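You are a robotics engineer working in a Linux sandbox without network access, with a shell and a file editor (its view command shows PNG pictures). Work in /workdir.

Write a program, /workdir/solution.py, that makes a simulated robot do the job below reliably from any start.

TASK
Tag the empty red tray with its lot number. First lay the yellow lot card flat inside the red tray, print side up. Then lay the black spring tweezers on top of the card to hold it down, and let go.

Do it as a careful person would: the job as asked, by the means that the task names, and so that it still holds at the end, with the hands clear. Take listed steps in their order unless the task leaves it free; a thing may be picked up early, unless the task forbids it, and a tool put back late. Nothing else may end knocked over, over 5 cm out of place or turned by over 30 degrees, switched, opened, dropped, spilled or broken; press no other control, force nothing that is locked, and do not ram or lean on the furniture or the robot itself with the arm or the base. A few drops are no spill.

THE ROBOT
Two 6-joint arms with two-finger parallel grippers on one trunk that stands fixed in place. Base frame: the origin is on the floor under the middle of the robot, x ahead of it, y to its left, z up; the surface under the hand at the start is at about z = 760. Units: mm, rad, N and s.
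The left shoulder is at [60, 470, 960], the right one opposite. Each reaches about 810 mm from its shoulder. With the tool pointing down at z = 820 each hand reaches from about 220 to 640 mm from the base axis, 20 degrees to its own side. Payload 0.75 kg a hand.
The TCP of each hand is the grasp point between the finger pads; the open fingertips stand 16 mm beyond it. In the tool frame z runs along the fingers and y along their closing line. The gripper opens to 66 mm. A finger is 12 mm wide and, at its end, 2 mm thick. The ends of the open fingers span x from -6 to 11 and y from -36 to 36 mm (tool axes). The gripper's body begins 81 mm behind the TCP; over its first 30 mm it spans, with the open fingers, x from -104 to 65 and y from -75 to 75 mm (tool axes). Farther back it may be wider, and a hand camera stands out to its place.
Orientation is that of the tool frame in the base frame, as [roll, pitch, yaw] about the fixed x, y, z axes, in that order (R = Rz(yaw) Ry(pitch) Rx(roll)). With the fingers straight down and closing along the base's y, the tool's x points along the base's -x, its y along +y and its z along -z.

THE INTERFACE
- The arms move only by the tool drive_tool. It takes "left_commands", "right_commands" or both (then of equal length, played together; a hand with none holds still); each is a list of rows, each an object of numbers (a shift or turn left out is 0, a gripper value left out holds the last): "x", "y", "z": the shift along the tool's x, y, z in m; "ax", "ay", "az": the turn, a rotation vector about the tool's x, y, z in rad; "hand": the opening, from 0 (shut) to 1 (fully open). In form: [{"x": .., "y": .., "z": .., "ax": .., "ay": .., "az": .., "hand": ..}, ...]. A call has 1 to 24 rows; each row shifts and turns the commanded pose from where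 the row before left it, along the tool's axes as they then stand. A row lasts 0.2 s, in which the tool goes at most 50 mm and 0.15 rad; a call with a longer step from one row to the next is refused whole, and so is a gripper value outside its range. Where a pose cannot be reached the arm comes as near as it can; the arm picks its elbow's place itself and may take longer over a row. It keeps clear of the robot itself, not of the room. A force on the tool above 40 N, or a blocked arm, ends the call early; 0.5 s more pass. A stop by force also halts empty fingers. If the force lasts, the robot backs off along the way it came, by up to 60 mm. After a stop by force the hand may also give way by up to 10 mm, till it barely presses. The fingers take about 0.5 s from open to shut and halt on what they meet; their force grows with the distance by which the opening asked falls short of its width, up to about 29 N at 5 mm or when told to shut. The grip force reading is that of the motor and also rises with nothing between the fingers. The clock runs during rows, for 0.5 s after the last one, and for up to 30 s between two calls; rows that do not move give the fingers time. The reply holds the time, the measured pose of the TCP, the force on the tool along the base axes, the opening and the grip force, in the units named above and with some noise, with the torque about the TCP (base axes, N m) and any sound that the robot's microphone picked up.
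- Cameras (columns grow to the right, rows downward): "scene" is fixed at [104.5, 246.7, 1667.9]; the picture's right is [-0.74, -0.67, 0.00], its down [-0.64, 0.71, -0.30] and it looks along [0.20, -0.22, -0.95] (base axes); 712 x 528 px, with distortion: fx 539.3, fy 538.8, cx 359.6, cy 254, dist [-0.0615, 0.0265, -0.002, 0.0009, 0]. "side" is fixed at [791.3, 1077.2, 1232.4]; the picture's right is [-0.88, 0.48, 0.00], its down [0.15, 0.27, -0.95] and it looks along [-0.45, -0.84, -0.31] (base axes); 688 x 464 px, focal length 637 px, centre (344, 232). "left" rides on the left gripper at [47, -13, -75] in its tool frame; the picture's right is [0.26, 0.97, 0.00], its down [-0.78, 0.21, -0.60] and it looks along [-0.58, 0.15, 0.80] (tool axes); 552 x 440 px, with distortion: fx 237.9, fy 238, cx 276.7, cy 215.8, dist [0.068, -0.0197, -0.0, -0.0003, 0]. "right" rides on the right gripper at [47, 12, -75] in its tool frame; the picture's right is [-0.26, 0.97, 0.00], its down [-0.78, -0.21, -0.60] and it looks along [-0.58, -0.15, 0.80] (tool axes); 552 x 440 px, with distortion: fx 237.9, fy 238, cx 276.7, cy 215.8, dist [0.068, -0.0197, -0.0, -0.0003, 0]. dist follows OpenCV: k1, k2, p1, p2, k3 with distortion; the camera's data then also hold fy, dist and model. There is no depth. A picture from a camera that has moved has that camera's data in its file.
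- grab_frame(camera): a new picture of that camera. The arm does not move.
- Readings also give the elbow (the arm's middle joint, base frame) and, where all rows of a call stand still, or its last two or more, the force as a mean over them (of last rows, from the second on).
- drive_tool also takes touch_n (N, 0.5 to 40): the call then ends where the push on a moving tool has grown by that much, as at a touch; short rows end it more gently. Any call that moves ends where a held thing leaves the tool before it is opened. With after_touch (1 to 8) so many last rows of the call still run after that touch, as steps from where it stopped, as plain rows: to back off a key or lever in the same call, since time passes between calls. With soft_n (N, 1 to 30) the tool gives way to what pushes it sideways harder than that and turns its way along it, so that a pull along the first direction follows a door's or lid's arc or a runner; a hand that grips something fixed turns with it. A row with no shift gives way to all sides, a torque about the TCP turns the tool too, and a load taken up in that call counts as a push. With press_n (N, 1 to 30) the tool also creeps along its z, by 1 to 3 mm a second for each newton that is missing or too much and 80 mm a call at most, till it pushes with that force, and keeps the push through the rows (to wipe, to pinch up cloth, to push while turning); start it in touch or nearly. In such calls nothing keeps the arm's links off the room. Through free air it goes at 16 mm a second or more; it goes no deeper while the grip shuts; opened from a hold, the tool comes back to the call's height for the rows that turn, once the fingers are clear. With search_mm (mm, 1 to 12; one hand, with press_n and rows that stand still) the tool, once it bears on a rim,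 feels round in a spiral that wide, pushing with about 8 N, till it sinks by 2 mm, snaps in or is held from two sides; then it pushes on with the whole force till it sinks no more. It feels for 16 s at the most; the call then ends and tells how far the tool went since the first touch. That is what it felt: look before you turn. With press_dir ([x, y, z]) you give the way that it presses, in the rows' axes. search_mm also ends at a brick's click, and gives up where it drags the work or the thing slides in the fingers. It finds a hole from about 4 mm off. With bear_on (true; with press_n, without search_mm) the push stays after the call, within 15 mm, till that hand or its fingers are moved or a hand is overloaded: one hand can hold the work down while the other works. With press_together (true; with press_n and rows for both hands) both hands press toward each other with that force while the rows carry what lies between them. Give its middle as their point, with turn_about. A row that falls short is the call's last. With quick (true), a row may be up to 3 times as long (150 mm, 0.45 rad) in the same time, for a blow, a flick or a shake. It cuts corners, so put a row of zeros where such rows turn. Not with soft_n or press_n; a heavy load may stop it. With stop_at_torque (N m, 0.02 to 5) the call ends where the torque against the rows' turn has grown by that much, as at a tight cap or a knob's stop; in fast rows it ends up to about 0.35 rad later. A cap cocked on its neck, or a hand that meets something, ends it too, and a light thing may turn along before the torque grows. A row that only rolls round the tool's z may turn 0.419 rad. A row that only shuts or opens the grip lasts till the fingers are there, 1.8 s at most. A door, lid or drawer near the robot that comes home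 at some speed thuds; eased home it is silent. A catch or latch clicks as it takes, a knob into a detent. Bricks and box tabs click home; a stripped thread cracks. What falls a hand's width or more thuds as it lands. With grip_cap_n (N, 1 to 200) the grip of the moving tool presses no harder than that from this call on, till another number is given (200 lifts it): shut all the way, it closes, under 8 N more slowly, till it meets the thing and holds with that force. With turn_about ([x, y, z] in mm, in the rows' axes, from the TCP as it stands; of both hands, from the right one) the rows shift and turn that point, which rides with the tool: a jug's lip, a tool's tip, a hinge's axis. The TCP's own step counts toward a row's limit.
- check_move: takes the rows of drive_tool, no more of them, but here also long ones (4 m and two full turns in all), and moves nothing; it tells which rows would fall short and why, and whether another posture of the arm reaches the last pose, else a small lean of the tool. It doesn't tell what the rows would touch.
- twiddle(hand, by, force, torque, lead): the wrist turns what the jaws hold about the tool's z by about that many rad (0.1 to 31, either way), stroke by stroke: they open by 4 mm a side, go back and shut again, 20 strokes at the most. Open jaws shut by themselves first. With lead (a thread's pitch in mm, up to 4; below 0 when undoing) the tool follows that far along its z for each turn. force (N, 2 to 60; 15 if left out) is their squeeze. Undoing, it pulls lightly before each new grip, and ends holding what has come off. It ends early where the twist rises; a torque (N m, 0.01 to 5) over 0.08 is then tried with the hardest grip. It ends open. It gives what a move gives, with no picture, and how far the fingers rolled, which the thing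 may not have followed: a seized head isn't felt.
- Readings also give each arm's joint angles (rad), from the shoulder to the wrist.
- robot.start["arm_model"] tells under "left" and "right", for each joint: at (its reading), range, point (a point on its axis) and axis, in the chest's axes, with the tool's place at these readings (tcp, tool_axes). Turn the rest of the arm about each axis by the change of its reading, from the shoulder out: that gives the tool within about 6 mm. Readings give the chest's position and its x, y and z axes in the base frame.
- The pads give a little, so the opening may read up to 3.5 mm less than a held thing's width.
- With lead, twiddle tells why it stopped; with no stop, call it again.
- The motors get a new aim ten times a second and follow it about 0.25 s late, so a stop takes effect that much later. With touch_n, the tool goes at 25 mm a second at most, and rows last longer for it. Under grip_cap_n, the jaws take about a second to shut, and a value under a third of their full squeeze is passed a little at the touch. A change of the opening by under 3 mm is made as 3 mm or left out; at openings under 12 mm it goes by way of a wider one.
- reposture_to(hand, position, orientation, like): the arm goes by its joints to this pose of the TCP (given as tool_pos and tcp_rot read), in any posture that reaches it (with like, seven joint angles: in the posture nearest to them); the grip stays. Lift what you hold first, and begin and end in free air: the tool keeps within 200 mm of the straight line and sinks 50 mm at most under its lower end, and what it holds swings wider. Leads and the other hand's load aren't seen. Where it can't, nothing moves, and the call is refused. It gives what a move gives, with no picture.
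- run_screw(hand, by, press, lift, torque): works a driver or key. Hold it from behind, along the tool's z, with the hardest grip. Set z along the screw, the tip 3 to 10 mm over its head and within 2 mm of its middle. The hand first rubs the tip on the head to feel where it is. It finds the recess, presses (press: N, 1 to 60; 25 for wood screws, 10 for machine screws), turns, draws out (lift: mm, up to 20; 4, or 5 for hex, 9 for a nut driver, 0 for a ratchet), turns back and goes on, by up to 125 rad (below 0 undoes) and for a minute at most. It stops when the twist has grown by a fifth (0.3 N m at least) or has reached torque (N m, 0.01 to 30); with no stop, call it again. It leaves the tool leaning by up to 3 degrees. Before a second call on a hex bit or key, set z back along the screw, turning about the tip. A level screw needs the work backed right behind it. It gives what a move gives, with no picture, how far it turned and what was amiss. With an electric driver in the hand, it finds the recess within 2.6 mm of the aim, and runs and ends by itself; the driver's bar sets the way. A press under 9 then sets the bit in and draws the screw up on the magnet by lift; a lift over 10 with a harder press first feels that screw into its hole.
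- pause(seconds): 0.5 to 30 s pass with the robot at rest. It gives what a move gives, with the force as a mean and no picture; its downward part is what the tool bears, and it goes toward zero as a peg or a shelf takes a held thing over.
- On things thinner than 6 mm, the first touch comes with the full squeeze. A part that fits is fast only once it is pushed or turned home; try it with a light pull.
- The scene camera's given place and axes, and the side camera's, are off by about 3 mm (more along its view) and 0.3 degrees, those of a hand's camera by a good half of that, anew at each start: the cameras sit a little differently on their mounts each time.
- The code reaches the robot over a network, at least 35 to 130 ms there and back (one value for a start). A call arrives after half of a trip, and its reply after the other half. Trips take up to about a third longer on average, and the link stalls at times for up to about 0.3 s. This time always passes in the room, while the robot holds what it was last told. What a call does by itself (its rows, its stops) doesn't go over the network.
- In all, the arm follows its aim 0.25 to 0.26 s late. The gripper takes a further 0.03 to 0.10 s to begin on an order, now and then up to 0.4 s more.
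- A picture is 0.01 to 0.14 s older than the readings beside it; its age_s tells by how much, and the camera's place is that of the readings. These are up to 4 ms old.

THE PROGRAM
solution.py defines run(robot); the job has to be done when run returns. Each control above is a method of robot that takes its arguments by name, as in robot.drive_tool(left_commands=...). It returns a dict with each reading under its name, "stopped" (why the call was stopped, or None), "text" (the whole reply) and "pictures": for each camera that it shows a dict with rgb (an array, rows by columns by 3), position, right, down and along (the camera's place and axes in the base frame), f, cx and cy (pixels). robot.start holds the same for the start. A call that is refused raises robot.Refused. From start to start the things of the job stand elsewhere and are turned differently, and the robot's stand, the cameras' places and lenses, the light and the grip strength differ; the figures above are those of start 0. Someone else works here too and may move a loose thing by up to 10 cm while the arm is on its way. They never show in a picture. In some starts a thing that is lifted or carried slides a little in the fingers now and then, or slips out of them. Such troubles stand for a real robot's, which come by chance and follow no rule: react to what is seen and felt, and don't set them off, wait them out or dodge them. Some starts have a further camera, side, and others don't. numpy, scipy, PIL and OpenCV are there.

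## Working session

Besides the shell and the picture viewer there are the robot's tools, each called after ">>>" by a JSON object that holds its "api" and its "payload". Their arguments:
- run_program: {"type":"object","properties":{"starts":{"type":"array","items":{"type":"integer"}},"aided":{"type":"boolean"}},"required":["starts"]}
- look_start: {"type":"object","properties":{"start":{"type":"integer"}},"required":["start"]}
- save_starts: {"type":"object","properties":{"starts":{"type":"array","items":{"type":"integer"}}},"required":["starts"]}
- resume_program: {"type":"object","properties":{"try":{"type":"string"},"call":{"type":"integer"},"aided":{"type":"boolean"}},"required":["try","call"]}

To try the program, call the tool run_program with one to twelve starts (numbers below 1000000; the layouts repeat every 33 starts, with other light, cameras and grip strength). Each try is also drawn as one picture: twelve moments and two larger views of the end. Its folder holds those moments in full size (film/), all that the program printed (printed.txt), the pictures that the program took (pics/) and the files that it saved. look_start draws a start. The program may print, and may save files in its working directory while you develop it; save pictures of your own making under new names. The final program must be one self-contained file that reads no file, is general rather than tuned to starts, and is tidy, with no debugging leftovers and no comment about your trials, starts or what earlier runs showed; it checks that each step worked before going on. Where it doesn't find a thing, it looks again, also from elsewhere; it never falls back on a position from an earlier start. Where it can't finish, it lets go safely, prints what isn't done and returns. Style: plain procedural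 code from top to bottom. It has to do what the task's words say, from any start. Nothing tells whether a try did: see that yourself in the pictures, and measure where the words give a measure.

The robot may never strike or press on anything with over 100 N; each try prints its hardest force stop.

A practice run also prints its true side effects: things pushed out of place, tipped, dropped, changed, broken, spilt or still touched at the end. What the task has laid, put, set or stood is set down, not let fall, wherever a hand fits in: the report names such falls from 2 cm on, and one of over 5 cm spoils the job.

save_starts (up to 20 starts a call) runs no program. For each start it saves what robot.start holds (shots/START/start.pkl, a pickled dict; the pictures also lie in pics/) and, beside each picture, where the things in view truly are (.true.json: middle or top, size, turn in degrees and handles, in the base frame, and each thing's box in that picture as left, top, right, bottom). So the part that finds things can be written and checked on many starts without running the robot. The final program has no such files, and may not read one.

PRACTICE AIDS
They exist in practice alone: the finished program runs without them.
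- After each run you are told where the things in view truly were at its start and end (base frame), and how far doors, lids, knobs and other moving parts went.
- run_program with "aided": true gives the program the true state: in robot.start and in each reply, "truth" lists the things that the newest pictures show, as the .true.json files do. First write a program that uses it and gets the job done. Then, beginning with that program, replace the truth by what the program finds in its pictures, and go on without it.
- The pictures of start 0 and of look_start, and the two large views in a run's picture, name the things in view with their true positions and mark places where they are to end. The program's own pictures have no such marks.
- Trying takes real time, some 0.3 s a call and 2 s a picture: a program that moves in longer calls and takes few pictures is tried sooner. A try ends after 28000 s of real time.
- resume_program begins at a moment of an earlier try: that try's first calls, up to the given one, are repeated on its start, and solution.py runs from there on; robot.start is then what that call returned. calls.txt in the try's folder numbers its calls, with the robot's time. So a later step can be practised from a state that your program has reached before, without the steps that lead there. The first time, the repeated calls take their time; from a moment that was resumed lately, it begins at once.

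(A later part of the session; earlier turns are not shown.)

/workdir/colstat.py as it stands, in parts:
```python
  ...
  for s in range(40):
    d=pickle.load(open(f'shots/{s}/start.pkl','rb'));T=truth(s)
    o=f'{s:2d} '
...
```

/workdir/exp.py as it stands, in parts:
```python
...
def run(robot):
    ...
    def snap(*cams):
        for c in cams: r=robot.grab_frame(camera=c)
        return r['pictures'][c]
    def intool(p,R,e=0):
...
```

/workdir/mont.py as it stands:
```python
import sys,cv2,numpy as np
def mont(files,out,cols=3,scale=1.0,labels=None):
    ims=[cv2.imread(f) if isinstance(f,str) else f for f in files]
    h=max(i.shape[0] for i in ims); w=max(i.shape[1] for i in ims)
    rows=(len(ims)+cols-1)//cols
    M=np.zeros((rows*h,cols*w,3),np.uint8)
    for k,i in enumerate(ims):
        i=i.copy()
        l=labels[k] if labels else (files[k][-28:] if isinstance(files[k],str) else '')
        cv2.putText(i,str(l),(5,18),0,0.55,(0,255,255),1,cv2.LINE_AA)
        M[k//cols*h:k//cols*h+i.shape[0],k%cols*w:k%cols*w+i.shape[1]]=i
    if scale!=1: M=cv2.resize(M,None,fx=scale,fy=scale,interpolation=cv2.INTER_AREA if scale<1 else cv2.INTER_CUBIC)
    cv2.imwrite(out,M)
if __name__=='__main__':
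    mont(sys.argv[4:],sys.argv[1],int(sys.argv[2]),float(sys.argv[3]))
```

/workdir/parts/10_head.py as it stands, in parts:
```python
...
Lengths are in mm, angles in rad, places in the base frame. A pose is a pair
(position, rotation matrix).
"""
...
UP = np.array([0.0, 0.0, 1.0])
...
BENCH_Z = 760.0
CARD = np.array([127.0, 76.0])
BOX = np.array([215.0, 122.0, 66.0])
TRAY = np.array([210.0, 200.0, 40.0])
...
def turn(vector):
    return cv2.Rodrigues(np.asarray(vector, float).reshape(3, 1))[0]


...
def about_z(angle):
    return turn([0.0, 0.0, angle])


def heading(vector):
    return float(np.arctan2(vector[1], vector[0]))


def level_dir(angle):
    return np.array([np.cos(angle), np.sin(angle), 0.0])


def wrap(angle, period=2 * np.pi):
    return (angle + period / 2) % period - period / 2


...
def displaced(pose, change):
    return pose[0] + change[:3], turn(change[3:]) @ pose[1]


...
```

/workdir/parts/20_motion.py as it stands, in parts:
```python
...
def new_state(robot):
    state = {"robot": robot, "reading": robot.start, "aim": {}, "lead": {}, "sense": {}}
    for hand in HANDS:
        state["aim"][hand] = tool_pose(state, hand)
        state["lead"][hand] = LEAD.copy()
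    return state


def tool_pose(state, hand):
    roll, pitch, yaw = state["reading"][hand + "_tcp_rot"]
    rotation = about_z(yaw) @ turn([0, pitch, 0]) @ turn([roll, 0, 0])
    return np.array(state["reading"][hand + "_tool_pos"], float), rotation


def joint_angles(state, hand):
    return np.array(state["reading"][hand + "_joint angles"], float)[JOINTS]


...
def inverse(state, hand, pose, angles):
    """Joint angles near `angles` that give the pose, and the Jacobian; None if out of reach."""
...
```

>>> {"api": "run_program", "payload": {"starts": [1], "aided": true}}

```text
start 1: the program ran to its end; ended at 44 s after 55 calls; force stops 0; side effects: none; picture: runs/007_start1/film.png
truly, at the start (base frame, mm): lot 041 route card middle [420.0, -83.0, 827.0], turned -90.0 degrees; red reject tray top [353.0, 142.0, 764.0], turned 167.0 degrees; tweezers middle [469.0, 349.0, 761.0], turned 122.0 degrees; box of nitrile gloves middle [420.0, -143.0, 793.0], turned -90.0 degrees; bench lamp switch middle [542.0, -30.0, 1090.0], turned to 12.0 degrees (shut -12.0, open 12.0); tweezer leg middle [471.0, 347.0, 770.0], turned to 10.6 degrees (shut 11.0, open 0.0); tare key middle [528.0, 160.0, 786.0], slid to -0.0 (shut 0.0, open 2.0); red reject tray middle [353.0, 142.0, 780.0], turned 167.0 degrees; bench scale middle [650.0, 240.0, 786.0], turned -90.0 degrees; circuit board panel middle [365.0, -385.0, 769.0], turned 179.0 degrees; circuit board panel middle [540.0, -385.0, 769.0], turned 180.0 degrees; pass stamp middle [720.0, 70.0, 795.0], turned -90.0 degrees; reject stamp middle [720.0, -10.0, 795.0], turned -90.0 degrees
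truly, at the end (base frame, mm): lot 041 route card middle [355.0, 115.0, 765.0], turned -90.0 degrees; red reject tray top [353.0, 142.0, 764.0], turned 167.0 degrees; tweezers middle [469.0, 349.0, 761.0], turned 122.0 degrees; red reject tray middle [353.0, 142.0, 780.0], turned 167.0 degrees; tare key middle [528.0, 160.0, 786.0], slid to -0.0 (shut 0.0, open 2.0); tweezer leg middle [471.0, 347.0, 770.0], turned to 10.6 degrees (shut 11.0, open 0.0); plastic separator sheet middle [429.0, -551.0, 800.0], turned -90.0 degrees; bench scale middle [650.0, 240.0, 786.0], turned -90.0 degrees; cardboard cover sheet middle [466.0, -521.0, 803.0], turned -90.0 degrees; plastic separator sheet middle [448.0, -556.0, 779.0], turned -90.0 degrees; bench lamp switch middle [542.0, -30.0, 1090.0], turned to 12.0 degrees (shut -12.0, open 12.0); circuit board panel middle [365.0, -385.0, 769.0], turned 179.0 degrees; box of nitrile gloves middle [420.0, -147.0, 793.0], turned -90.0 degrees; pass stamp middle [720.0, 70.0, 795.0], turned -90.0 degrees; reject stamp middle [720.0, -10.0, 795.0], turned -90.0 degrees; circuit board panel middle [540.0, -385.0, 769.0], turned 180.0 degrees
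truly, parts that move: bench lamp switch turns from -12 (shut) to 12 (open) degrees: 12 at the start, 12 to 12 on the way, 12 at the end; tweezer leg turns from 11 (shut) to 0 (open) degrees: 10.6 at the start, 10.6 to 10.6 on the way, 10.6 at the end; tare key slides from 0 (shut) to 2 (open) mm: -0 at the start, -0 to -0 on the way, -0 at the end
[-2.4, -0.2, -8.0]
card [415.99 -94.31 826.07] rot [ 0.48 -0.64 -0.78] (array([1.84, 8.46, 8.64]), array([ 0.01, -0.57,  0.82]), array([ 0.01, -0.82, -0.57]), np.float64(0.16))
shut 24.3 [420.6 -29.7 846.7] 2.6 33.2 [-1.0, 0.2, -5.6]
   truth  24 ute card [420.0, -99.0, 833.0] -91.0 6 [825.0, 841.0]
   truth  24 tweezers [469.0, 349.0, 761.0] 122.0 0 [760.0, 762.0]
(array([ 2.64,  1.8 , 11.32]), array([ 0.01, -0.46,  0.89]), array([ 0.  , -0.89, -0.46]), np.float64(0.17))
lift 26.2 [420.1 -30.8 888.2] 0.3 32.5 [-1.2, 0.0, -6.8]
   truth  27 ute card [419.0, -95.0, 854.0] -91.0 27 [824.0, 884.0]
   truth  27 tweezers [469.0, 349.0, 761.0] 122.0 0 [760.0, 762.0]
lift 28.1 [421.5 -29.9 929.2] 0.0 32.9 [-0.9, 0.8, -8.3]
   truth  30 ute card [422.0, -92.0, 891.0] -90.0 30 [858.0, 924.0]
   truth  30 tweezers [469.0, 349.0, 761.0] 122.0 0 [760.0, 762.0]
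(array([ 3.04, -1.11,  3.74]), array([ 0.01, -0.06,  1.  ]), array([ 0.01, -1.  , -0.06]), np.float64(0.16))
down 32.3 [355.  164.9 848.8] 0.0 32.8 [3.9, -0.8, 5.5]
   truth  34 ute card [356.0, 106.0, 807.0] -91.0 35 [769.0, 845.0]
   truth  34 tweezers [469.0, 349.0, 761.0] 122.0 0 [760.0, 762.0]
cage 34.1 [354.8 165.1 848. ] 14.1 0.1 [-0.4, -0.3, 0.1]
   truth  37 ute card [356.0, 106.0, 799.0] -90.0 34 [763.0, 836.0]
   truth  37 tweezers [469.0, 349.0, 761.0] 122.0 0 [760.0, 762.0]
lower 35.7 [355.3 174.  835.7] 14.1 0.0 [-10.1, 6.9, 3.8]
   truth  40 ute card [355.0, 115.0, 765.0] -90.0 0 [764.0, 766.0]
   truth  40 tweezers [469.0, 349.0, 761.0] 122.0 0 [760.0, 762.0]
lower 37.3 [354.9 182.3 814. ] 14.1 0.1 [-10.5, 5.7, 5.3]
   truth  43 ute card [355.0, 115.0, 765.0] -90.0 0 [764.0, 766.0]
   truth  43 tweezers [469.0, 349.0, 761.0] 122.0 0 [760.0, 762.0]
lower 38.9 [354.2 187.9 792.5] 14.1 0.1 [-9.8, 7.4, 4.4]
   truth  46 ute card [355.0, 115.0, 765.0] -90.0 0 [764.0, 766.0]
   truth  46 tweezers [469.0, 349.0, 761.0] 122.0 0 [760.0, 762.0]
lower 40.4 [353.3 189.3 781.9] 14.1 0.1 [-10.2, 9.3, 8.8]
   truth  49 ute card [355.0, 115.0, 765.0] -90.0 0 [764.0, 766.0]
   truth  49 tweezers [469.0, 349.0, 761.0] 122.0 0 [760.0, 762.0]
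out 42.2 [355.1 201.2 792.2] 14.1 0.0 [10.6, -6.8, -9.4]
   truth  52 ute card [355.0, 115.0, 765.0] -90.0 0 [764.0, 766.0]
   truth  52 tweezers [469.0, 349.0, 761.0] 122.0 0 [760.0, 762.0]
up 44.0 [356.8 199.9 896.7] 14.1 0.1 [-0.5, 0.8, -9.4]
   truth  55 ute card [355.0, 115.0, 765.0] -90.0 0 [764.0, 766.0]
   truth  55 tweezers [469.0, 349.0, 761.0] 122.0 0 [760.0, 762.0]
```

```bash
cd /workdir; head -22 runs/007_start1/printed.txt | cut -c1-230; cat > seq.py <<'E'
import sys,glob,cv2,numpy as np
from mont import mont
d=sys.argv[1]; nums=[int(a) for a in sys.argv[4:]]
fs=[f for n in nums for f in glob.glob(f'{d}/pics/{n:03d}_*.png')]
ims=[]
for f in fs:
    im=cv2.imread(f)
    if 'side' in f: im=(255*(im/255.)**0.7).astype(np.uint8)
    ims.append(cv2.resize(im,(552,int(552*im.shape[0]/im.shape[1])),interpolation=cv2.INTER_AREA))
mont(ims,'v/a.png',int(sys.argv[2]),float(sys.argv[3]),labels=[f.split('/')[-1][:-4] for f in fs])
E
ls runs/007_start1/pics/*.png | xargs -n1 basename | tr '\n' ' '; python3 seq.py runs/007_start1 4 0.85 21 22 24 25 30 31 32 34 35 38 41 49
```

```text
   settle 0 [422.    10.97 865.43] [ 0.1   2.43 -1.03] [-11.3, 9.7, 5.1]
   settle 1 [422.    10.97 865.43] [ 1.1  -0.87 -0.93] [-11.5, 10.2, 4.4]
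   settle 2 [422.    10.97 865.43] [-3.    1.33 -5.03] [14.1, -11.2, -8.2]
   settle 3 [422.    10.97 865.43] [-0.4   1.03  0.97] [-2.1, -0.1, -6.8]
card [417.33 -84.54 824.68] rot [ 0.4  -0.79  0.04] (array([ 4.41, 14.78, 50.76]), array([-0.  , -0.57,  0.82]), array([ 0.01, -0.82, -0.57]), np.float64(0.16))
   settle 0 [419.29 -11.05 849.21] [ 0.41 -0.15  2.09] [-12.3, 10.7, 5.7]
   settle 1 [419.29 -11.05 849.21] [ 0.51 -1.45 -0.31] [-11.7, 12.6, 4.0]
   settle 2 [419.29 -11.05 849.21] [ 0.81  1.05 -2.01] [10.4, -11.0, -7.2]
   settle 3 [419.29 -11.05 849.21] [-1.39  0.35 -2.71] [9.3, -8.6, -7.1]
   settle 4 [419.29 -11.05 849.21] [-1.29  1.15 -2.21] [6.1, -7.2, -8.6]
   settle 5 [419.29 -11.05 849.21] [-0.49  0.55 -1.01] [8.0, -6.3, -7.7]
card [416.4  -84.6  824.71] rot [ 0.61 -0.57 -0.17] (array([ 2.1 , 12.65, 21.75]), array([ 0.  , -0.56,  0.83]), array([ 0.01, -0.83, -0.56]), np.float64(0.17))
   settle 0 [418.59 -27.49 838.  ] [ 2.41 -1.31  2.9 ] [-11.4, 11.6, 4.5]
   settle 1 [418.59 -27.49 838.  ] [-0.79  0.49 -3.9 ] [5.4, -2.5, 4.4]
   settle 2 [418.59 -27.49 838.  ] [ 0.11 -1.11  0.5 ] [-2.4, -0.2, -8.0]
card [415.99 -94.31 826.07] rot [ 0.48 -0.64 -0.78] (array([1.84, 8.46, 8.64]), array([ 0.01, -0.57,  0.82]), array([ 0.01, -0.82, -0.57]), np.float64(0.16))
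shut 24.3 [420.6 -29.7 846.7] 2.6 33.2 [-1.0, 0.2, -5.6]
   truth  24 ute card [420.0, -99.0, 833.0] -91.0 6 [825.0, 841.0]
   truth  24 tweezers [469.0, 349.0, 761.0] 122.0 0 [760.0, 762.0]
(array([ 2.64,  1.8 , 11.32]), array([ 0.01, -0.46,  0.89]), array([ 0.  , -0.89, -0.46]), np.float64(0.17))
lift 26.2 [420.1 -30.8 888.2] 0.3 32.5 [-1.2, 0.0, -6.8]
   truth  27 ute card [419.0, -95.0, 854.0] -91.0 27 [824.0, 884.0]
000_left.png 000_right.png 000_scene.png 000_side.png 004_scene.png 011_left.png 019_left.png 024_left.png 025_side.png 027_side.png 028_left.png 030_side.png 031_left.png 034_side.png 035_left.png 036_scene.png 038_left.png 039_side.png 042_left.png 043_side.png 045_left.png 046_side.png 048_left.png 049_side.png 051_left.png 052_side.png 055_left.png 056_side.png 058_left.png 059_side.png 061_left.png 062_side.png 
```

View /workdir/v/a.png

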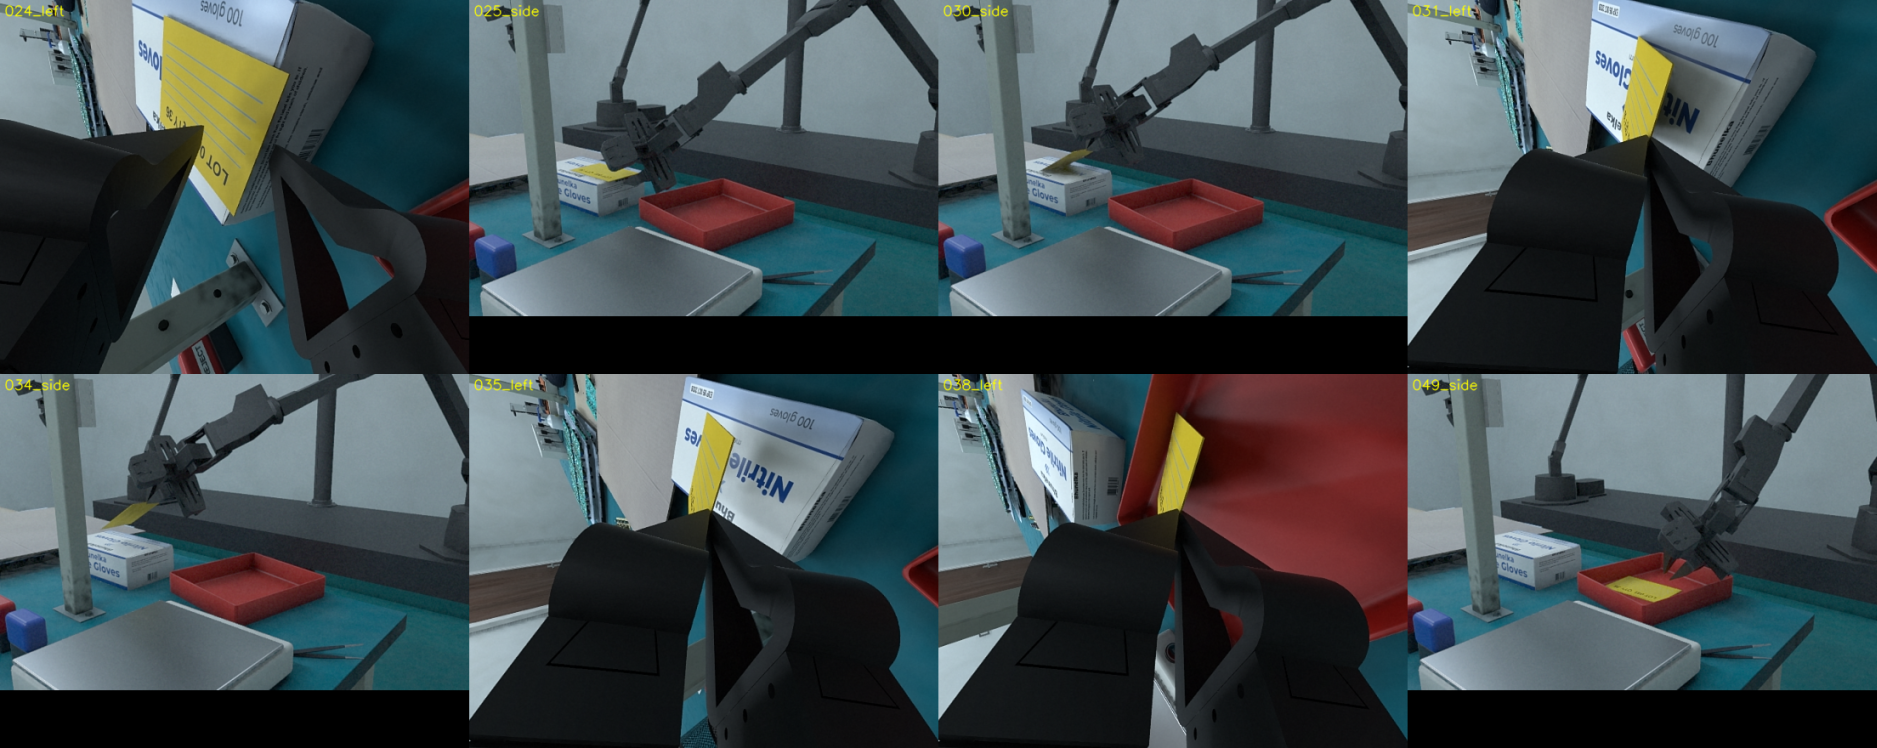

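```bash
cd /workdir; cat > t4.py <<'E'
import pickle,sys
exec(open('parts/10_head.py').read());exec(open('parts/20_motion.py').read())
np.set_printoptions(precision=1,suppress=True,linewidth=170)
D=pickle.load(open(sys.argv[1]+'/log.pkl','rb'))
class R: start=D['start']
S=new_state(R); h='left'; aim=S['aim'][h]; q0=joint_angles(S,h); n=0
for l in D['log']:
    if l['call']!='drive_tool' or 'left_commands' not in l['args']: continue
    for r in l['args']['left_commands']:
        aim=(aim[0]+aim[1]@np.array([r['x'],r['y'],r['z']])*1000,aim[1]@turn([r['ax'],r['ay'],r['az']]))
    S['reading']=l['r']; p=tool_pose(S,h)
    q,J=inverse(S,h,p,joint_angles(S,h)); qa=inverse(S,h,aim,q)[0]
    if l['r']['stopped']: aim=p
    n+=1
    if int(sys.argv[2])<=n<=int(sys.argv[3]): print(n,len(l['args']['left_commands']),'dq',(q-q0)*1000,'lag',(qa-q)*1000)
    q0=q
E
python3 t4.py runs/007_start1 1 30
```

```text
1 10 dq [-1081.8  -573.4   481.2    13.9    82.8 -1082.8] lag [ 13.3  17.4 -16.5 -16.3   2.9  15.5]
2 18 dq [1195.4  844.8 -333.1 1185.4 -735.5  395.9] lag [  4.9  13.6 -19.2   9.9  -5.3   0.9]
3 5 dq [  80.1  204.   -92.2  142.2 -101.1 -128.9] lag [  4.2  16.8 -18.4  10.1  -0.4  -4.4]
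4 1 dq [  1.6   9.5 -11.5  13.7   4.2 -11.7] lag [  3.9  12.1 -14.3   5.4   5.5   5.8]
5 1 dq [  2.6  -1.9   8.7 -22.6   0.6  20.5] lag [  1.  -29.5   4.8  10.7   7.4  -4.7]
6 1 dq [ -3.4  -8.1   0.9  16.8   0.4 -11.1] lag [ -2.4 -22.7 -21.8   6.4   8.9  -2.6]
7 3 dq [ 39.4  67.1 -66.3  25.2 -30.3  -2.5] lag [  4.1  16.  -21.2   2.8   0.3   4.9]
8 1 dq [ 3.1  6.2 -5.1 -2.6 -5.6  4.4] lag [  1.2  13.6 -17.5   1.5   6.7  -0.8]
9 1 dq [ -4.3   0.6   1.1 -12.7   5.2   9.2] lag [ -1.  -26.9   7.2  12.6   6.6  -5.6]
10 1 dq [ 2.6  0.2  3.9  7.   1.7 -5.7] lag [  3.  -30.    5.7   6.7   6.1  -5.1]
11 1 dq [-2.9 -0.3 -0.1 -0.8  6.9 -0. ] lag [  0.7 -32.7   4.6  11.8  -1.5  -4.6]
12 1 dq [ 0.6 -1.6  1.5 10.8 -4.5 -2.6] lag [  4.2 -33.8   2.    4.5  -2.7  -1.4]
13 1 dq [ 26.3  50.5 -70.8  -8.  -22.1  17.4] lag [  5.1  13.4 -11.3  10.5  -2.9   1.7]
14 1 dq [ 3.2  3.7 12.6  2.2 -7.3  6. ] lag [ 2.8  9.8  3.4  8.2  4.5 -1.6]
15 1 dq [-1.5 -1.5 -9.9 -4.9 10.4  4. ] lag [  0.  -35.1  -7.   14.7   3.5  -7.2]
16 2 dq [ -1.3 -11.8  -2.4   1.5   1.7  -1.6] lag [  1.3 -23.3  -4.6  13.3   1.8  -5.6]
17 5 dq [   3.8  -80.7   -6.5 -101.9   13.3  131.2] lag [ -2.5 -31.5  -9.1  -0.3  12.1   5. ]
18 5 dq [  -0.5  -69.1  -31.  -123.5   30.   160.7] lag [ -2.  -32.6  -3.8  18.7   7.  -19. ]
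19 16 dq [-277.  -261.3  771.5  304.4   51.1 -715.5] lag [  0.6  11.4  11.2  11.2  -4.1 -10. ]
20 2 dq [ 0.9  0.6  1.8  2.4 -3.2 -1.5] lag [-0.3 10.9  9.4  8.8 -0.8 -8.5]
21 3 dq [   5.7    3.3   -7.6 -101.1  -55.3   83.8] lag [ 5.2 15.7 -5.3  1.9 -4.7 -0.4]
22 4 dq [  27.3   24.5  -17.1 -144.4  -85.4  134.4] lag [ 3.2 13.2 -5.7 -0.7 -1.6 -1.8]
23 4 dq [  44.    35.1  -35.6 -222.2  -73.8  220. ] lag [ 4.9 15.2 -6.2  4.8 -6.8 -1.9]
24 3 dq [ 13.1  23.1  -3.7 -30.2 -29.6  32.1] lag [  3.5  19.4 -12.8  -4.8  -1.9   3.7]
25 5 dq [-31.  -42.3  28.1 -11.8  12.9 -32.4] lag [ -3.  -20.2   3.5  -1.8   4.4  -0.5]
26 5 dq [   0.3 -262.4  -64.8 -298.7  218.4  382.6] lag [ -3.2 -24.7  -7.3  -6.2  13.5  -1.8]
```

```bash
cd /workdir; sed "s/aim=S\['aim'\]\[h\];/aim=(S['aim'][h][0],FINGERS_DOWN);/" t4.py > t4b.py; python3 t4b.py runs/007_start1 1 30 | cut -d']' -f2 | tr '\n' '|' | fold -w 200
```

```text
 lag [  5.   11.4  -3.   -8.4 -10.    8.5| lag [  5.   12.2 -17.9  16.6 -11.  -10.2| lag [  3.8  17.  -20.6  16.2  -4.6 -14.5| lag [  3.4  12.4 -16.6  11.3   1.3  -4.1| lag [  0.6 -29.5   3.1  17.    
3.  -15.1| lag [ -2.8 -22.9 -23.2  12.8   4.7 -13.2| lag [  3.5  16.5 -24.3   8.1  -3.7  -4.4| lag [  0.6  14.2 -20.6   6.7   2.7 -10.1| lag [ -1.5 -26.6   4.6  18.3   2.5 -15.5| lag [  2.5 -29.7   3.
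1  12.4   2.  -15. | lag [  0.3 -32.5   2.2  17.7  -5.5 -14.6| lag [  3.7 -33.6  -0.4  10.4  -6.8 -11.6| lag [  4.4  14.2 -15.1  15.1  -6.7  -7. | lag [  2.   10.7  -0.7  12.8   0.6 -10.2| lag [ -0.6 
-34.8  -9.8  20.   -0.4 -16.7| lag [  0.8 -23.   -7.5  18.5  -2.1 -15.1| lag [ -2.7 -32.2  -9.8   5.1   7.1  -5.1| lag [ -1.9 -34.3  -2.7  23.9   1.  -29.2| lag [  0.8  14.3   9.9  24.   -7.1 -26.1| l
ag [ -0.   13.8   8.1  21.6  -3.8 -24.6| lag [  5.4  18.4  -6.5  15.3  -8.9 -16.7| lag [  3.4  15.9  -7.2  13.4  -7.3 -18. | lag [  4.9  17.8  -8.2  17.6 -14.3 -16.3| lag [  3.5  22.1 -15.2   7.6  -9.
5 -10.1| lag [ -2.8 -17.6   2.1  11.8  -3.8 -15.5| lag [ -2.6 -25.2  -3.8  -0.4   1.8  -9.6|
```

```bash
cd /workdir; cat > parts/30_vision.py <<'E'

# ------------------------------------------------------------------ pictures

def look(state, camera):
    return prepared(state["robot"].grab_frame(camera=camera)["pictures"][camera])


def prepared(picture):
    """A picture with its camera's matrices and its colour masks."""
    rgb = cv2.GaussianBlur(picture["rgb"].astype(np.float32), (0, 0), 0.7)
    red, green, blue = np.moveaxis(rgb, 2, 0)
    value = rgb.max(2)
    saturation = (value - rgb.min(2)) / (value + 6.0)
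    view = {
        "place": np.array(picture["position"], float),
        "axes": np.array([picture["right"], picture["down"], picture["along"]], float),
        "matrix": np.array([[picture["f"], 0, picture["cx"]],
                            [0, picture.get("fy", picture["f"]), picture["cy"]], [0, 0, 1.0]]),
        "dist": np.array(picture.get("dist", np.zeros(5)), float),
        "yellow": ((np.minimum(red, green) - blue > 0.27 * value + 4) & (value > 60)
                   & (np.abs(red - green) < 0.28 * value)),
        "red": (red - np.maximum(green, blue) > 0.22 * value + 4) & (np.abs(green - blue) < 0.25 * value),
        "teal": (np.minimum(green, blue) - red > 0.33 * value) & (green > 0.72 * blue),
        "black": np.clip((0.55 - saturation) / 0.25, 0, 1) * np.clip((140.0 - value) / 30.0, 0, 1),
        "value": value,
    }
    view["robot"] = ndimage.binary_opening((value < 85) & (saturation < 0.3), iterations=2)
    return view


def ideal(view, points):
    """Where points lie in an undistorted picture of focal length 1."""
    local = (np.atleast_2d(points) - view["place"]) @ view["axes"].T
    return local[:, :2] / np.maximum(local[:, 2:], 1.0)


def pixels(view, points):
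    x, y = np.clip(ideal(view, points), -2.0, 2.0).T
    k1, k2, p1, p2, _ = view["dist"]
    square = x * x + y * y
    bounded = np.minimum(square, 2.5)
    gain = 1 + k1 * bounded + k2 * bounded ** 2
    bent = np.c_[x * gain + 2 * p1 * x * y + p2 * (square + 2 * x * x),
                 y * gain + p1 * (square + 2 * y * y) + 2 * p2 * x * y]
    return bent * np.diag(view["matrix"])[:2] + view["matrix"][:2, 2]


def undistorted(view, spots):
    spots = np.asarray(spots, float).reshape(-1, 1, 2)
    return cv2.undistortPoints(spots, view["matrix"], view["dist"]).reshape(-1, 2)


def on_level(view, spots, z):
    """Where the rays through these pixels meet the height z."""
    rays = np.c_[undistorted(view, spots), np.ones(len(spots))] @ view["axes"]
    return view["place"] + rays * ((z - view["place"][2]) / np.minimum(rays[:, 2], -0.02))[:, None]


def sample(view, layer, points, outside=0.0):
    spots = pixels(view, points)
    return ndimage.map_coordinates(layer.astype(np.float32), spots.T[::-1], order=1, cval=outside)


def placed(pose, shape):
    return pose[0] + shape @ pose[1].T


def slab(size, bottom, top, radius=0.0):
    """Corners of a flat block about the origin; `radius` rounds its upright edges."""
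    corners = []
    for quarter, signs in enumerate([(1, 1), (-1, 1), (-1, -1), (1, -1)]):
        for angle in np.linspace(0, np.pi / 2, 4 if radius else 1) + quarter * np.pi / 2:
            corners.append(signs * (size[:2] / 2 - radius) + radius * level_dir(angle)[:2])
    return np.array([[x, y, z] for z in (bottom, top) for x, y in corners])


def tweezers_shape():
    """The black part of both legs. The origin is under the middle, x runs to the points."""
    widths = [(-61, 7.0), (-59, 8.2), (-47, 8.4), (-15, 10.0), (5, 10.0), (20, 8.6), (37, 5.2)]
    return np.array([[x, side * width / 2, z] for x, width in widths for side in (-1, 1)
                     for z in (0.0, 2.5 + 0.185 * max(0, x + 47))])


CARD_SHAPE = slab(CARD, 0.0, 2.0)
BOX_SHAPE = slab(BOX, 0.0, BOX[2])
TRAY_SHAPE = slab(TRAY, 0.0, TRAY[2], 9.0)
TWEEZERS_SHAPE = tweezers_shape()


def outline(view, mask, hidden):
    """Undistorted points on a mask's outer edge, save those beside what may hide it."""
    fine = cv2.resize(cv2.GaussianBlur(mask.astype(np.float32), (0, 0), 0.8), None, fx=3, fy=3)
    contours = cv2.findContours((fine > 0.5).astype(np.uint8), cv2.RETR_EXTERNAL, cv2.CHAIN_APPROX_NONE)[0]
    if not contours:
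        return np.zeros((0, 2))
    spots = (np.vstack([contour[:, 0] for contour in contours])[::3] - 1) / 3.0
    unsure = ndimage.binary_dilation(hidden, iterations=3)
    unsure[:3] = unsure[-3:] = unsure[:, :3] = unsure[:, -3:] = True
    columns, rows = np.clip(np.rint(spots).astype(int), 0, np.array(mask.shape[::-1]) - 1).T
    spots = spots[~unsure[rows, columns]]
    return undistorted(view, spots) if len(spots) else spots


def outside_hull(corners, points):
    """How far points lie outside the convex hull of the corners (below 0: inside)."""
    hull = corners[cv2.convexHull(corners.astype(np.float32), returnPoints=False)[:, 0]]
    edges = np.roll(hull, -1, 0) - hull
    normals = np.c_[edges[:, 1], -edges[:, 0]] / (np.linalg.norm(edges, axis=1)[:, None] + 1e-12)
    return (points @ normals.T - (hull * normals).sum(1)).max(1)


def fit(view, points, shape, guess, spread, coarse=8.0):
    """The pose near `guess` in which a convex shape has this outline, and the share of the
    outline that it explains. `spread` tells how far each of the six freedoms may stray."""
    if len(points) < 30:
        return guess, 0.0
    spread = np.array(spread, float)

    def misfit(amounts):
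        corners = ideal(view, placed(displaced(guess, amounts * spread), shape))
        return np.r_[outside_hull(corners, points) * view["matrix"][0, 0], amounts]

    amounts = np.zeros(6)
    for loss, scale in (("soft_l1", coarse), ("cauchy", coarse / 3), ("cauchy", 0.8)):
        result = least_squares(misfit, amounts, loss=loss, f_scale=scale, max_nfev=30, xtol=1e-4, ftol=1e-4)
        amounts = result.x
    return displaced(guess, amounts * spread), float(np.mean(np.abs(result.fun[:-6]) < 1.3))


def patches(mask, least):
    """The connected parts of a mask with at least so many pixels, largest first."""
    labels, _ = ndimage.label(mask)
    sizes = np.bincount(labels.ravel())[1:]
    return [labels == k + 1 for k in np.argsort(-sizes)[:8] if sizes[k] >= least]


def footprint(view, mask, z):
    """Middle, long-axis heading and sides of the rectangle round a mask at height z."""
    points = on_level(view, np.argwhere(mask & ~ndimage.binary_erosion(mask))[:, ::-1], z)
    middle, sides, angle = cv2.minAreaRect(points[:, :2].astype(np.float32))
    return np.r_[middle, z], np.radians(angle + (0 if sides[0] > sides[1] else 90)), sorted(sides)[::-1]


def within(view, pose, shape, margin):
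    """Mask of the picture where a shape would be seen, grown by `margin` pixels."""
    mask = np.zeros(view["value"].shape, np.uint8)
    cv2.fillConvexPoly(mask, cv2.convexHull(np.rint(pixels(view, placed(pose, shape))).astype(np.int32)), 1)
    return cv2.distanceTransform(1 - mask, cv2.DIST_L2, 3) <= margin


def in_work_area(point):
    return 180 < point[0] < 690 and abs(point[1]) < 640


# ------------------------------------------------------------ finding things

def find_tray(view):
    for mask in patches(view["red"], 1500):
        middle, yaw, sides = footprint(view, mask, BENCH_Z + TRAY[2] / 2)
        if not (in_work_area(middle) and 170 < sides[0] < 280 and sides[1] > 110):
            continue
        middle[2] = BENCH_Z
        points = outline(view, mask, view["robot"] | view["yellow"])
        fits = [fit(view, points, TRAY_SHAPE, (middle, about_z(yaw + extra)), [40, 40, 4, 0, 0, 0.5])
                for extra in (0, np.pi / 2)]
        pose, share = max(fits, key=lambda found: found[1])
        if share > 0.6:
            return np.r_[pose[0][:2], BENCH_Z], pose[1]
    return None


def refit_tray(view, guess):
    """The tray near a known pose, from whatever part of it is in sight."""
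    mask = view["red"] & within(view, guess, TRAY_SHAPE, 25)
    points = outline(view, mask, view["robot"] | view["yellow"] | (view["black"] > 0.8))
    return fit(view, points, TRAY_SHAPE, guess, [20, 20, 0, 0, 0, 0.2], 4.0)


def find_card(view):
    """The card's pose with its height and tilt free, or None."""
    for mask in patches(ndimage.binary_closing(view["yellow"], iterations=2), 400):
        middle, yaw, sides = footprint(view, mask, BENCH_Z + BOX[2] / 2)
        if not (in_work_area(middle) and 70 < sides[0] < 160 and 35 < sides[1] < 100):
            continue
        points = outline(view, mask, view["robot"])
        pose, share = fit(view, points, CARD_SHAPE, (middle, about_z(yaw)), [30, 30, 40, 0.05, 0.05, 0.4])
        if share > 0.7:
            return pose, points
    return None


def refit_card(view, guess, spread):
    mask = ndimage.binary_closing(view["yellow"], iterations=2) & within(view, guess, CARD_SHAPE, 45)
    parts = patches(mask, 150)
    if not parts:
        return guess, 0.0
    return fit(view, outline(view, parts[0], view["robot"]), CARD_SHAPE, guess, spread)


def box_mask(view):
    return ~(view["teal"] | view["red"] | view["robot"]) & (view["value"] > 45)


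def refit_box(view, guess, spread):
    band = within(view, guess, BOX_SHAPE, view["matrix"][0, 0] * 14 / np.linalg.norm(guess[0] - view["place"]))
    mask = ndimage.binary_opening(box_mask(view), iterations=1)
    parts = patches(mask & band, 500)
    if not parts:
        return guess, 0.0
    points = outline(view, parts[0], view["robot"] | view["yellow"] | (mask & ~band))
    return fit(view, points, BOX_SHAPE, guess, spread, 3.0)


def top_view(view, layer, middle, half, z, grid, outside=0.0):
    """A layer of the picture as seen from above on the level z; rows run along x."""
    xs, ys = (middle[k] + np.arange(-half[k], half[k] + 0.1, grid) for k in range(2))
    points = np.stack(np.broadcast_arrays(xs[:, None], ys[None, :], z), -1)
    return sample(view, layer, points.reshape(-1, 3), outside).reshape(len(xs), len(ys)), points


def turned_grid(reach, grid, yaw):
    offsets = np.arange(-reach, reach + 0.1, grid)
    x, y = offsets[:, None], offsets[None, :]
    return x * np.cos(yaw) + y * np.sin(yaw), y * np.cos(yaw) - x * np.sin(yaw)


def mean_over(layer, region):
    return cv2.filter2D(layer, -1, region.astype(np.float32) / region.sum(), borderType=cv2.BORDER_REPLICATE)


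def find_box(view, card):
    """The box under the card: the block that best fills the pale patch round it."""
    top = BENCH_Z + BOX[2]
    pale, points = top_view(view, box_mask(view), card[0], (240, 240), top, 4.0)
    near = np.linalg.norm(points - card[0], axis=2) < 125
    best = (0.0, None)
    for yaw in np.radians(np.arange(0, 180, 4)):
        along, across = turned_grid(152, 4.0, yaw)
        beyond = np.maximum(np.abs(along) - BOX[0] / 2, np.abs(across) - BOX[1] / 2)
        score = (mean_over(pale, beyond < 0) - 0.7 * mean_over(pale, (beyond > 0) & (beyond < 24))) * near
        spot = np.unravel_index(np.argmax(score), score.shape)
        if score[spot] > best[0]:
            best = (score[spot], (points[spot] - UP * BOX[2], about_z(yaw)))
    if best[0] < 0.4:
        return None
    pose = best[1]
    for _ in range(3):
        pose, share = refit_box(view, pose, [15, 15, 0, 0, 0, 0.15])
    return pose if share > 0.5 else None


def find_tweezers(view, middle, half, z):
    """Poses of what looks like the tweezers within `half` of `middle`, the best first."""
    black, points = top_view(view, view["black"], middle, np.add(half, 80), z + 5, 2.0)
    scores = []
    for yaw in np.radians(np.arange(0, 180, 5)):
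        along, across = turned_grid(78, 2.0, yaw)
        core = [mean_over(black, (np.abs(along - shift) < 22) & (np.abs(across) < 2.5)) for shift in (-22, 22)]
        flanks = [mean_over(black, (np.abs(along) < 44) & (np.abs(across - shift) < 2)) for shift in (-13, 13)]
        ends = [mean_over(black, (np.abs(along - shift) < 8) & (np.abs(across) < 2.5)) for shift in (-66, 66)]
        scores.append(np.minimum(*core) - np.maximum(*flanks) - 0.2 * np.add(*ends) - 0.3 * np.minimum(*ends))
    score, turns = np.max(scores, 0), np.argmax(scores, 0)
    score[(np.abs(points[..., :2] - middle[:2]) > half).any(2)] = 0
    found = []
    for _ in range(3):
        spot = np.unravel_index(np.argmax(score), score.shape)
        if score[spot] < 0.3:
            break
        pose, share = fit_tweezers(view, np.r_[points[spot][:2], z], np.radians(5 * turns[spot]))
        print("   tweezers?", points[spot], 5 * turns[spot], "score %.2f share %.2f" % (score[spot], share))  #DEV
        if share > 0.5:
            found.append((score[spot] + share, pose))
        score[np.linalg.norm(points - points[spot], axis=2) < 45] = 0
    return [pose for _, pose in sorted(found, key=lambda item: -item[0])]


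def fit_tweezers(view, middle, yaw):
    """Fit the tweezers, both ways round, to the black bar about `middle`."""
    band = within(view, (middle, about_z(yaw)), slab(np.array([130.0, 18.0]), 0.0, 16.0), 1)
    black = view["black"] > 0.5
    parts = patches(black & band, 60)
    if not parts:
        return None, 0.0
    points = outline(view, parts[0], black & ~band)
    fits = []
    for way in (yaw, yaw + np.pi):
        guess = (middle + 12 * level_dir(way), about_z(way))
        pose, share = fit(view, points, TWEEZERS_SHAPE, guess, [10, 10, 2, 0, 0, 0.15], 3.0)
        tips = placed(pose, np.array([[x, 0, 2.5 + 0.185 * (x + 47)] for x in (42, 45, 48, 51)]))
        coloured = view["teal"] | view["red"] | view["yellow"]
        fits.append((share + 0.3 * (1 - sample(view, coloured, tips, 0.5).mean()), pose, share))
    return max(fits, key=lambda item: item[0])[1:]

E
cat > lib.py <<'E'
import pickle,json,glob,sys,time
for f in ('10_head','20_motion','30_vision'): exec(open(f'/workdir/parts/{f}.py').read())
np.set_printoptions(precision=1,suppress=True,linewidth=170)
def truth(s):
    T={}
    for f in glob.glob(f'shots/{s}/pics/*.true.json'):
        for t in json.load(open(f))['things']:
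            if 'centre' in t: T.setdefault(t['name'],t)
    return T
def err(pose,t,per=np.pi):
    if pose is None: return 'None'.ljust(26)
    return '%5.1f %5.1f %5.1f %6.1f '%(pose[0][0]-t['centre'][0],pose[0][1]-t['centre'][1],pose[0][2]-t['foot_top_z'][0],np.degrees(wrap(heading(pose[1][:,0])-np.radians(t['yaw']),per)))
E
cat > t5.py <<'E'
exec(open('lib.py').read())
import io,contextlib
for s in range(40):
    d=pickle.load(open(f'shots/{s}/start.pkl','rb'));T=truth(s); t0=time.time()
    v=prepared(d['pictures']['scene'])
    tr=find_tray(v); c=find_card(v); c=c and c[0]
    b=find_box(v,(np.array(T['lot 041 route card']['centre']),0))
    with contextlib.redirect_stdout(io.StringIO()) as f: tw=find_tweezers(v,np.array([430,0,0.]),(210,560),760.)
    print('%2d'%s,err(tr,T['red reject tray']),'|',err(c,T['lot 041 route card']),'|',err(b,T['box of nitrile gloves']),'|',err(tw[0] if tw else None,T['tweezers'],2*np.pi),[l[-15:].replace('share ','') for l in f.getvalue().split('\n') if l],'%.1f'%(time.time()-t0))
E
python3 t5.py
```

```text
 0   8.8   3.9   0.0    0.0  |  18.8  -4.3 -28.0   -0.2  |   6.3   2.6   0.0    0.0  | -12.6  -2.1  -0.4 -178.6  ['0.88 0.78', '0.85 0.78', '0.64 0.45'] 2.1
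 1   4.4   3.7   0.0    0.5  |   8.3   1.9 -17.4    0.3  | None                       |  19.7  14.1 -49.3    0.4  ['0.78 0.81', '0.70 0.90', '0.66 0.86'] 2.1
 2   6.7  -3.6   0.0   -0.1  |   4.7  -4.1 -13.4   -0.5  |   3.1  -5.3   0.0    0.4  | 187.7 -49.0  -0.2   92.3  ['0.74 0.48', '0.69 0.88', '0.67 0.74'] 2.0
 3  -1.9   4.4   0.0    0.0  |   0.4   4.1   3.2    0.5  |   0.2   3.4   0.0    0.2  | -22.0  69.5 -122.5 -177.4  ['0.95 0.77', '0.55 0.38', '0.46 0.95'] 2.6
 4   3.7   5.0   0.0    0.3  |  10.1   2.3 -24.7    0.2  |   4.4   5.2   0.0    0.3  | 177.2 -103.0  31.4   10.8  ['0.87 0.56', '0.84 0.69', '0.61 0.69'] 2.1
 5   2.6   0.8   0.0    0.6  |  11.2  -3.1 -32.4   -0.6  | None                       |  50.2  46.2 -188.0    0.1  ['0.94 0.85', '0.75 0.65', '0.65 0.53'] 2.0
 6   7.9   1.0   0.0   -1.0  |  10.4  -1.4  -9.4   -0.9  |   8.1  -3.1   0.0    0.0  |  16.4   5.6 -29.0   -0.3  ['0.98 1.00', '0.64 0.47', '0.58 0.55'] 2.0
 7   6.0  -9.6   0.0    0.1  |  10.0 -13.3 -32.8   -0.3  | None                       | -165.0 -68.3   0.4  -37.7  ['0.80 0.52', '0.73 0.52', '0.64 0.59'] 2.1
 8  -3.0  -2.1   0.0    0.2  | None                       |  -2.0  -3.1   0.0    0.0  | 258.3 231.6   0.2 -127.1  ['0.41 0.00', '0.36 0.60', '0.35 0.49'] 2.4
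 9   3.9  -4.7   0.0   -0.7  |  11.6 -10.0 -24.4   -1.1  |   3.3  -6.0   0.0    0.4  |  -5.9  -3.6  -0.5    2.5  ['0.90 0.63', '0.65 0.50', '0.56 0.83'] 2.4
10   4.5   4.7   0.0    0.1  |   6.6   3.4 -10.0    0.0  |   5.3  24.0   0.0    0.1  | 176.8  -3.5  -0.2  -15.2  ['0.86 0.83', '0.86 0.62', '0.85 0.82'] 2.3
11  -3.0   0.4   0.0   -0.0  |   1.6  -2.0 -17.7   -0.0  |  -5.9  -1.6   0.0   -0.2  |   3.3  -0.5  -0.4   -1.4  ['0.95 0.70', '0.85 0.69', '0.81 0.79'] 2.4
12   2.3   7.6   0.0   -0.3  |   9.5  -3.4 -66.8   -5.0  |   1.3   4.9   0.0   -0.4  | -209.4 -186.1 114.8   18.2  ['0.71 0.69', '0.43 0.99', '0.39 0.91'] 3.3
13   2.0   1.7   0.0   -0.2  |  -0.4   2.4  -5.4   -0.5  |   0.1   1.1   0.0   -0.1  | -35.0  -3.3  53.3 -173.0  ['0.94 0.58', '0.51 0.53', '0.51 0.69'] 2.8
14   4.6  -9.2   0.0   -0.1  |   4.5  -8.5 -13.6    0.4  |   1.3  -6.9   0.0    0.5  | -36.6 -354.0  -0.1  -85.6  ['0.79 0.68', '0.76 0.69', '0.75 0.61'] 2.4
15   5.1   0.5   0.0   -0.5  |   4.0   1.4   3.9   -0.3  |   3.8  -1.7   0.0   -0.3  |  10.4  26.1 -102.0   -0.1  ['0.93 0.93', '0.64 0.55', '0.44 0.57'] 2.4
16  -1.0  -0.8   0.0    0.5  |  -1.7  -2.2  -6.6    0.1  |  -0.5  -1.8   0.0   -1.0  | -32.6  20.4 -114.0    0.3  ['0.91 0.80', '0.65 0.54', '0.43 0.56'] 2.8
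17  -3.8   5.1   0.0   -0.0  |  -3.1   2.8   1.9    0.1  |  -3.2   1.7   0.0   -0.3  | -26.8 -13.9  -0.2 -168.7  ['0.90 0.70', '0.49 0.81', '0.47 0.90'] 3.2
18  -1.0  -0.1   0.0    0.3  |  -0.2  -0.6   0.8    0.4  |  -0.5  -5.8   0.0   -0.0  |   3.2  -3.5  -0.1    0.3  ['0.92 0.60', '0.87 0.72', '0.69 0.54'] 2.7
19   8.8   4.9   0.0    0.7  |   9.1   4.6  -0.7   -0.0  |  12.0   3.1   0.0    0.4  | 103.1 -154.5 111.3  173.1  ['0.73 0.84', '0.70 0.86', '0.56 0.54'] 2.2
20   1.2   0.4   0.0   -0.0  | None                       |  -2.2  -1.8   0.0   -0.1  | -29.9   6.4  -0.2  179.7  ['0.96 0.68', '0.69 0.80', '0.67 0.77'] 2.6
21   1.9   2.7   0.0   -0.4  |   1.4   0.8  -9.0    0.2  |   2.1  -2.0   0.0   -0.2  |   1.1  -5.7  -0.3   -1.5  ['0.86 0.76', '0.62 0.47', '0.61 0.59'] 2.5
22  -4.4 -28.2   0.0  -89.8  |   0.3  -6.0  13.9    0.6  |  -0.1 -15.7   0.0    0.1  |  -9.4 -10.0   0.1    0.4  ['0.92 0.88', '0.72 0.57', '0.54 0.51'] 3.0
23   0.1   3.4   0.0    0.0  |   2.6  -0.8 -11.4   -0.3  |   0.6  -0.2   0.0   -0.1  |  -4.7  22.8  -0.1  175.1  ['0.69 0.59', '0.62 0.49', '0.59 0.66'] 2.5
24  -0.1  -1.2   0.0    0.5  |   0.8  -1.4  -1.5    0.1  |  -0.1  -4.4   0.0   -0.6  |  -0.7   6.7  -0.2   -1.1  ['0.92 0.70', '0.74 0.58', '0.47 0.72'] 2.3
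25  -1.0   4.1   0.0    0.1  |   0.0   2.9  -8.4   -0.4  |  -3.1   4.3   0.0    0.5  |  26.1  16.8 -109.2   -1.0  ['0.98 0.91', '0.86 0.57', '0.63 0.53'] 2.5
26  -9.8  -3.3   0.0    0.1  | -10.4  -3.3  -4.5   -0.4  | -12.1  -6.2   0.0    0.3  |  -8.3  -0.5  -0.7   -0.3  ['0.92 0.99', '0.79 0.55', '0.73 0.61'] 2.4
27   4.6   1.0   0.0    0.1  |  -0.8   0.8   5.6   -0.4  |   3.4  -1.4   0.0   -0.1  |   1.8  -1.3  -0.8   -1.8  ['0.86 0.84', '0.62 0.64', '0.47 0.89'] 2.4
28  -4.0   2.8   0.0   -0.1  |  -4.4   1.5  -4.9    0.2  |  -4.3   2.1   0.0   -0.3  | -13.8   4.3  -0.3 -179.2  ['0.72 0.68', '0.62 0.48', '0.55 0.75'] 2.1
29   2.9   4.5   0.0    0.0  |   2.6   4.0  -3.7    0.1  |   2.9   2.4   0.0    0.0  | -46.4 -605.8   0.0 -137.2  ['0.85 0.48', '0.62 0.53', '0.53 0.50'] 2.2
30  -3.5   1.6   0.0    0.1  |  -1.8   1.0  -9.8    0.6  |  -2.5  -1.2   0.0   -0.0  |  -3.2 -10.5  -0.2  177.3  ['0.71 0.67', '0.65 0.55', '0.43 0.74'] 2.1
31  -0.5 -14.1   0.0  -89.8  |  -1.4  14.7 -11.7    1.6  |  -2.4  -8.3   0.0    0.2  |  -5.3  -5.5  -0.2   -0.5  ['0.66 1.00', '0.45 0.63', '0.45 0.52'] 2.1
32  -0.7   0.0   0.0   -0.0  |  -1.3  -1.7  -7.8    0.0  |  -1.9  -2.8   0.0   -0.4  | 131.5  -4.9  -0.4   98.1  ['0.83 0.47', '0.79 0.82', '0.76 0.51'] 2.2
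33   3.9   0.4   0.0   -0.4  |   9.2  -6.7 -35.5   -0.6  |  -1.5  -0.1   0.0   -0.5  |   2.9  -1.1  -0.5    1.3  ['0.92 0.65', '0.58 0.85', '0.49 0.90'] 2.2
34   1.5   4.2   0.0    0.2  |   5.6   1.6 -15.1   -0.4  |  -2.0   3.7   0.0    0.2  | 112.4  67.6 -231.5   -0.4  ['0.93 0.87', '0.74 0.75', '0.54 0.51'] 2.2
35   3.0  -5.4   0.0    0.0  |   4.2  -5.5  -6.8    0.1  |   2.4  -4.8   0.0    0.1  |   6.0  -3.7   0.1    0.0  ['0.95 0.91', '0.83 0.58', '0.82 0.56'] 2.1
36   0.7  -4.0   0.0   -0.1  |   1.5  -6.3 -13.4    0.2  |   1.6  -6.3   0.0    0.1  |   1.6  16.7 -151.6    0.3  ['0.92 0.90', '0.54 0.56', '0.46 0.44'] 2.8
37   4.0  -4.2   0.0    0.3  |   8.2  -5.4 -19.9    0.3  |   1.0  -5.0   0.0    0.0  |   0.6 -18.5   0.3  178.2  ['0.89 0.64', '0.56 0.52', '0.45 0.68'] 2.8
38   1.1   2.3   0.0    0.4  |   2.5   1.5  -7.3   -0.3  |  -0.8   1.1   0.0   -0.1  |  -0.1  -7.7  -0.1   -1.0  ['0.93 0.72', '0.83 0.62', '0.59 0.62'] 2.8
39   1.9   0.9   0.0   -0.1  |   2.3 -29.2  -8.2    3.5  |   2.6  -1.8   0.0    0.2  |   2.1   6.2  -0.6    0.1  ['0.88 0.77', '0.46 0.91', '0.43 0.35'] 2.8
```

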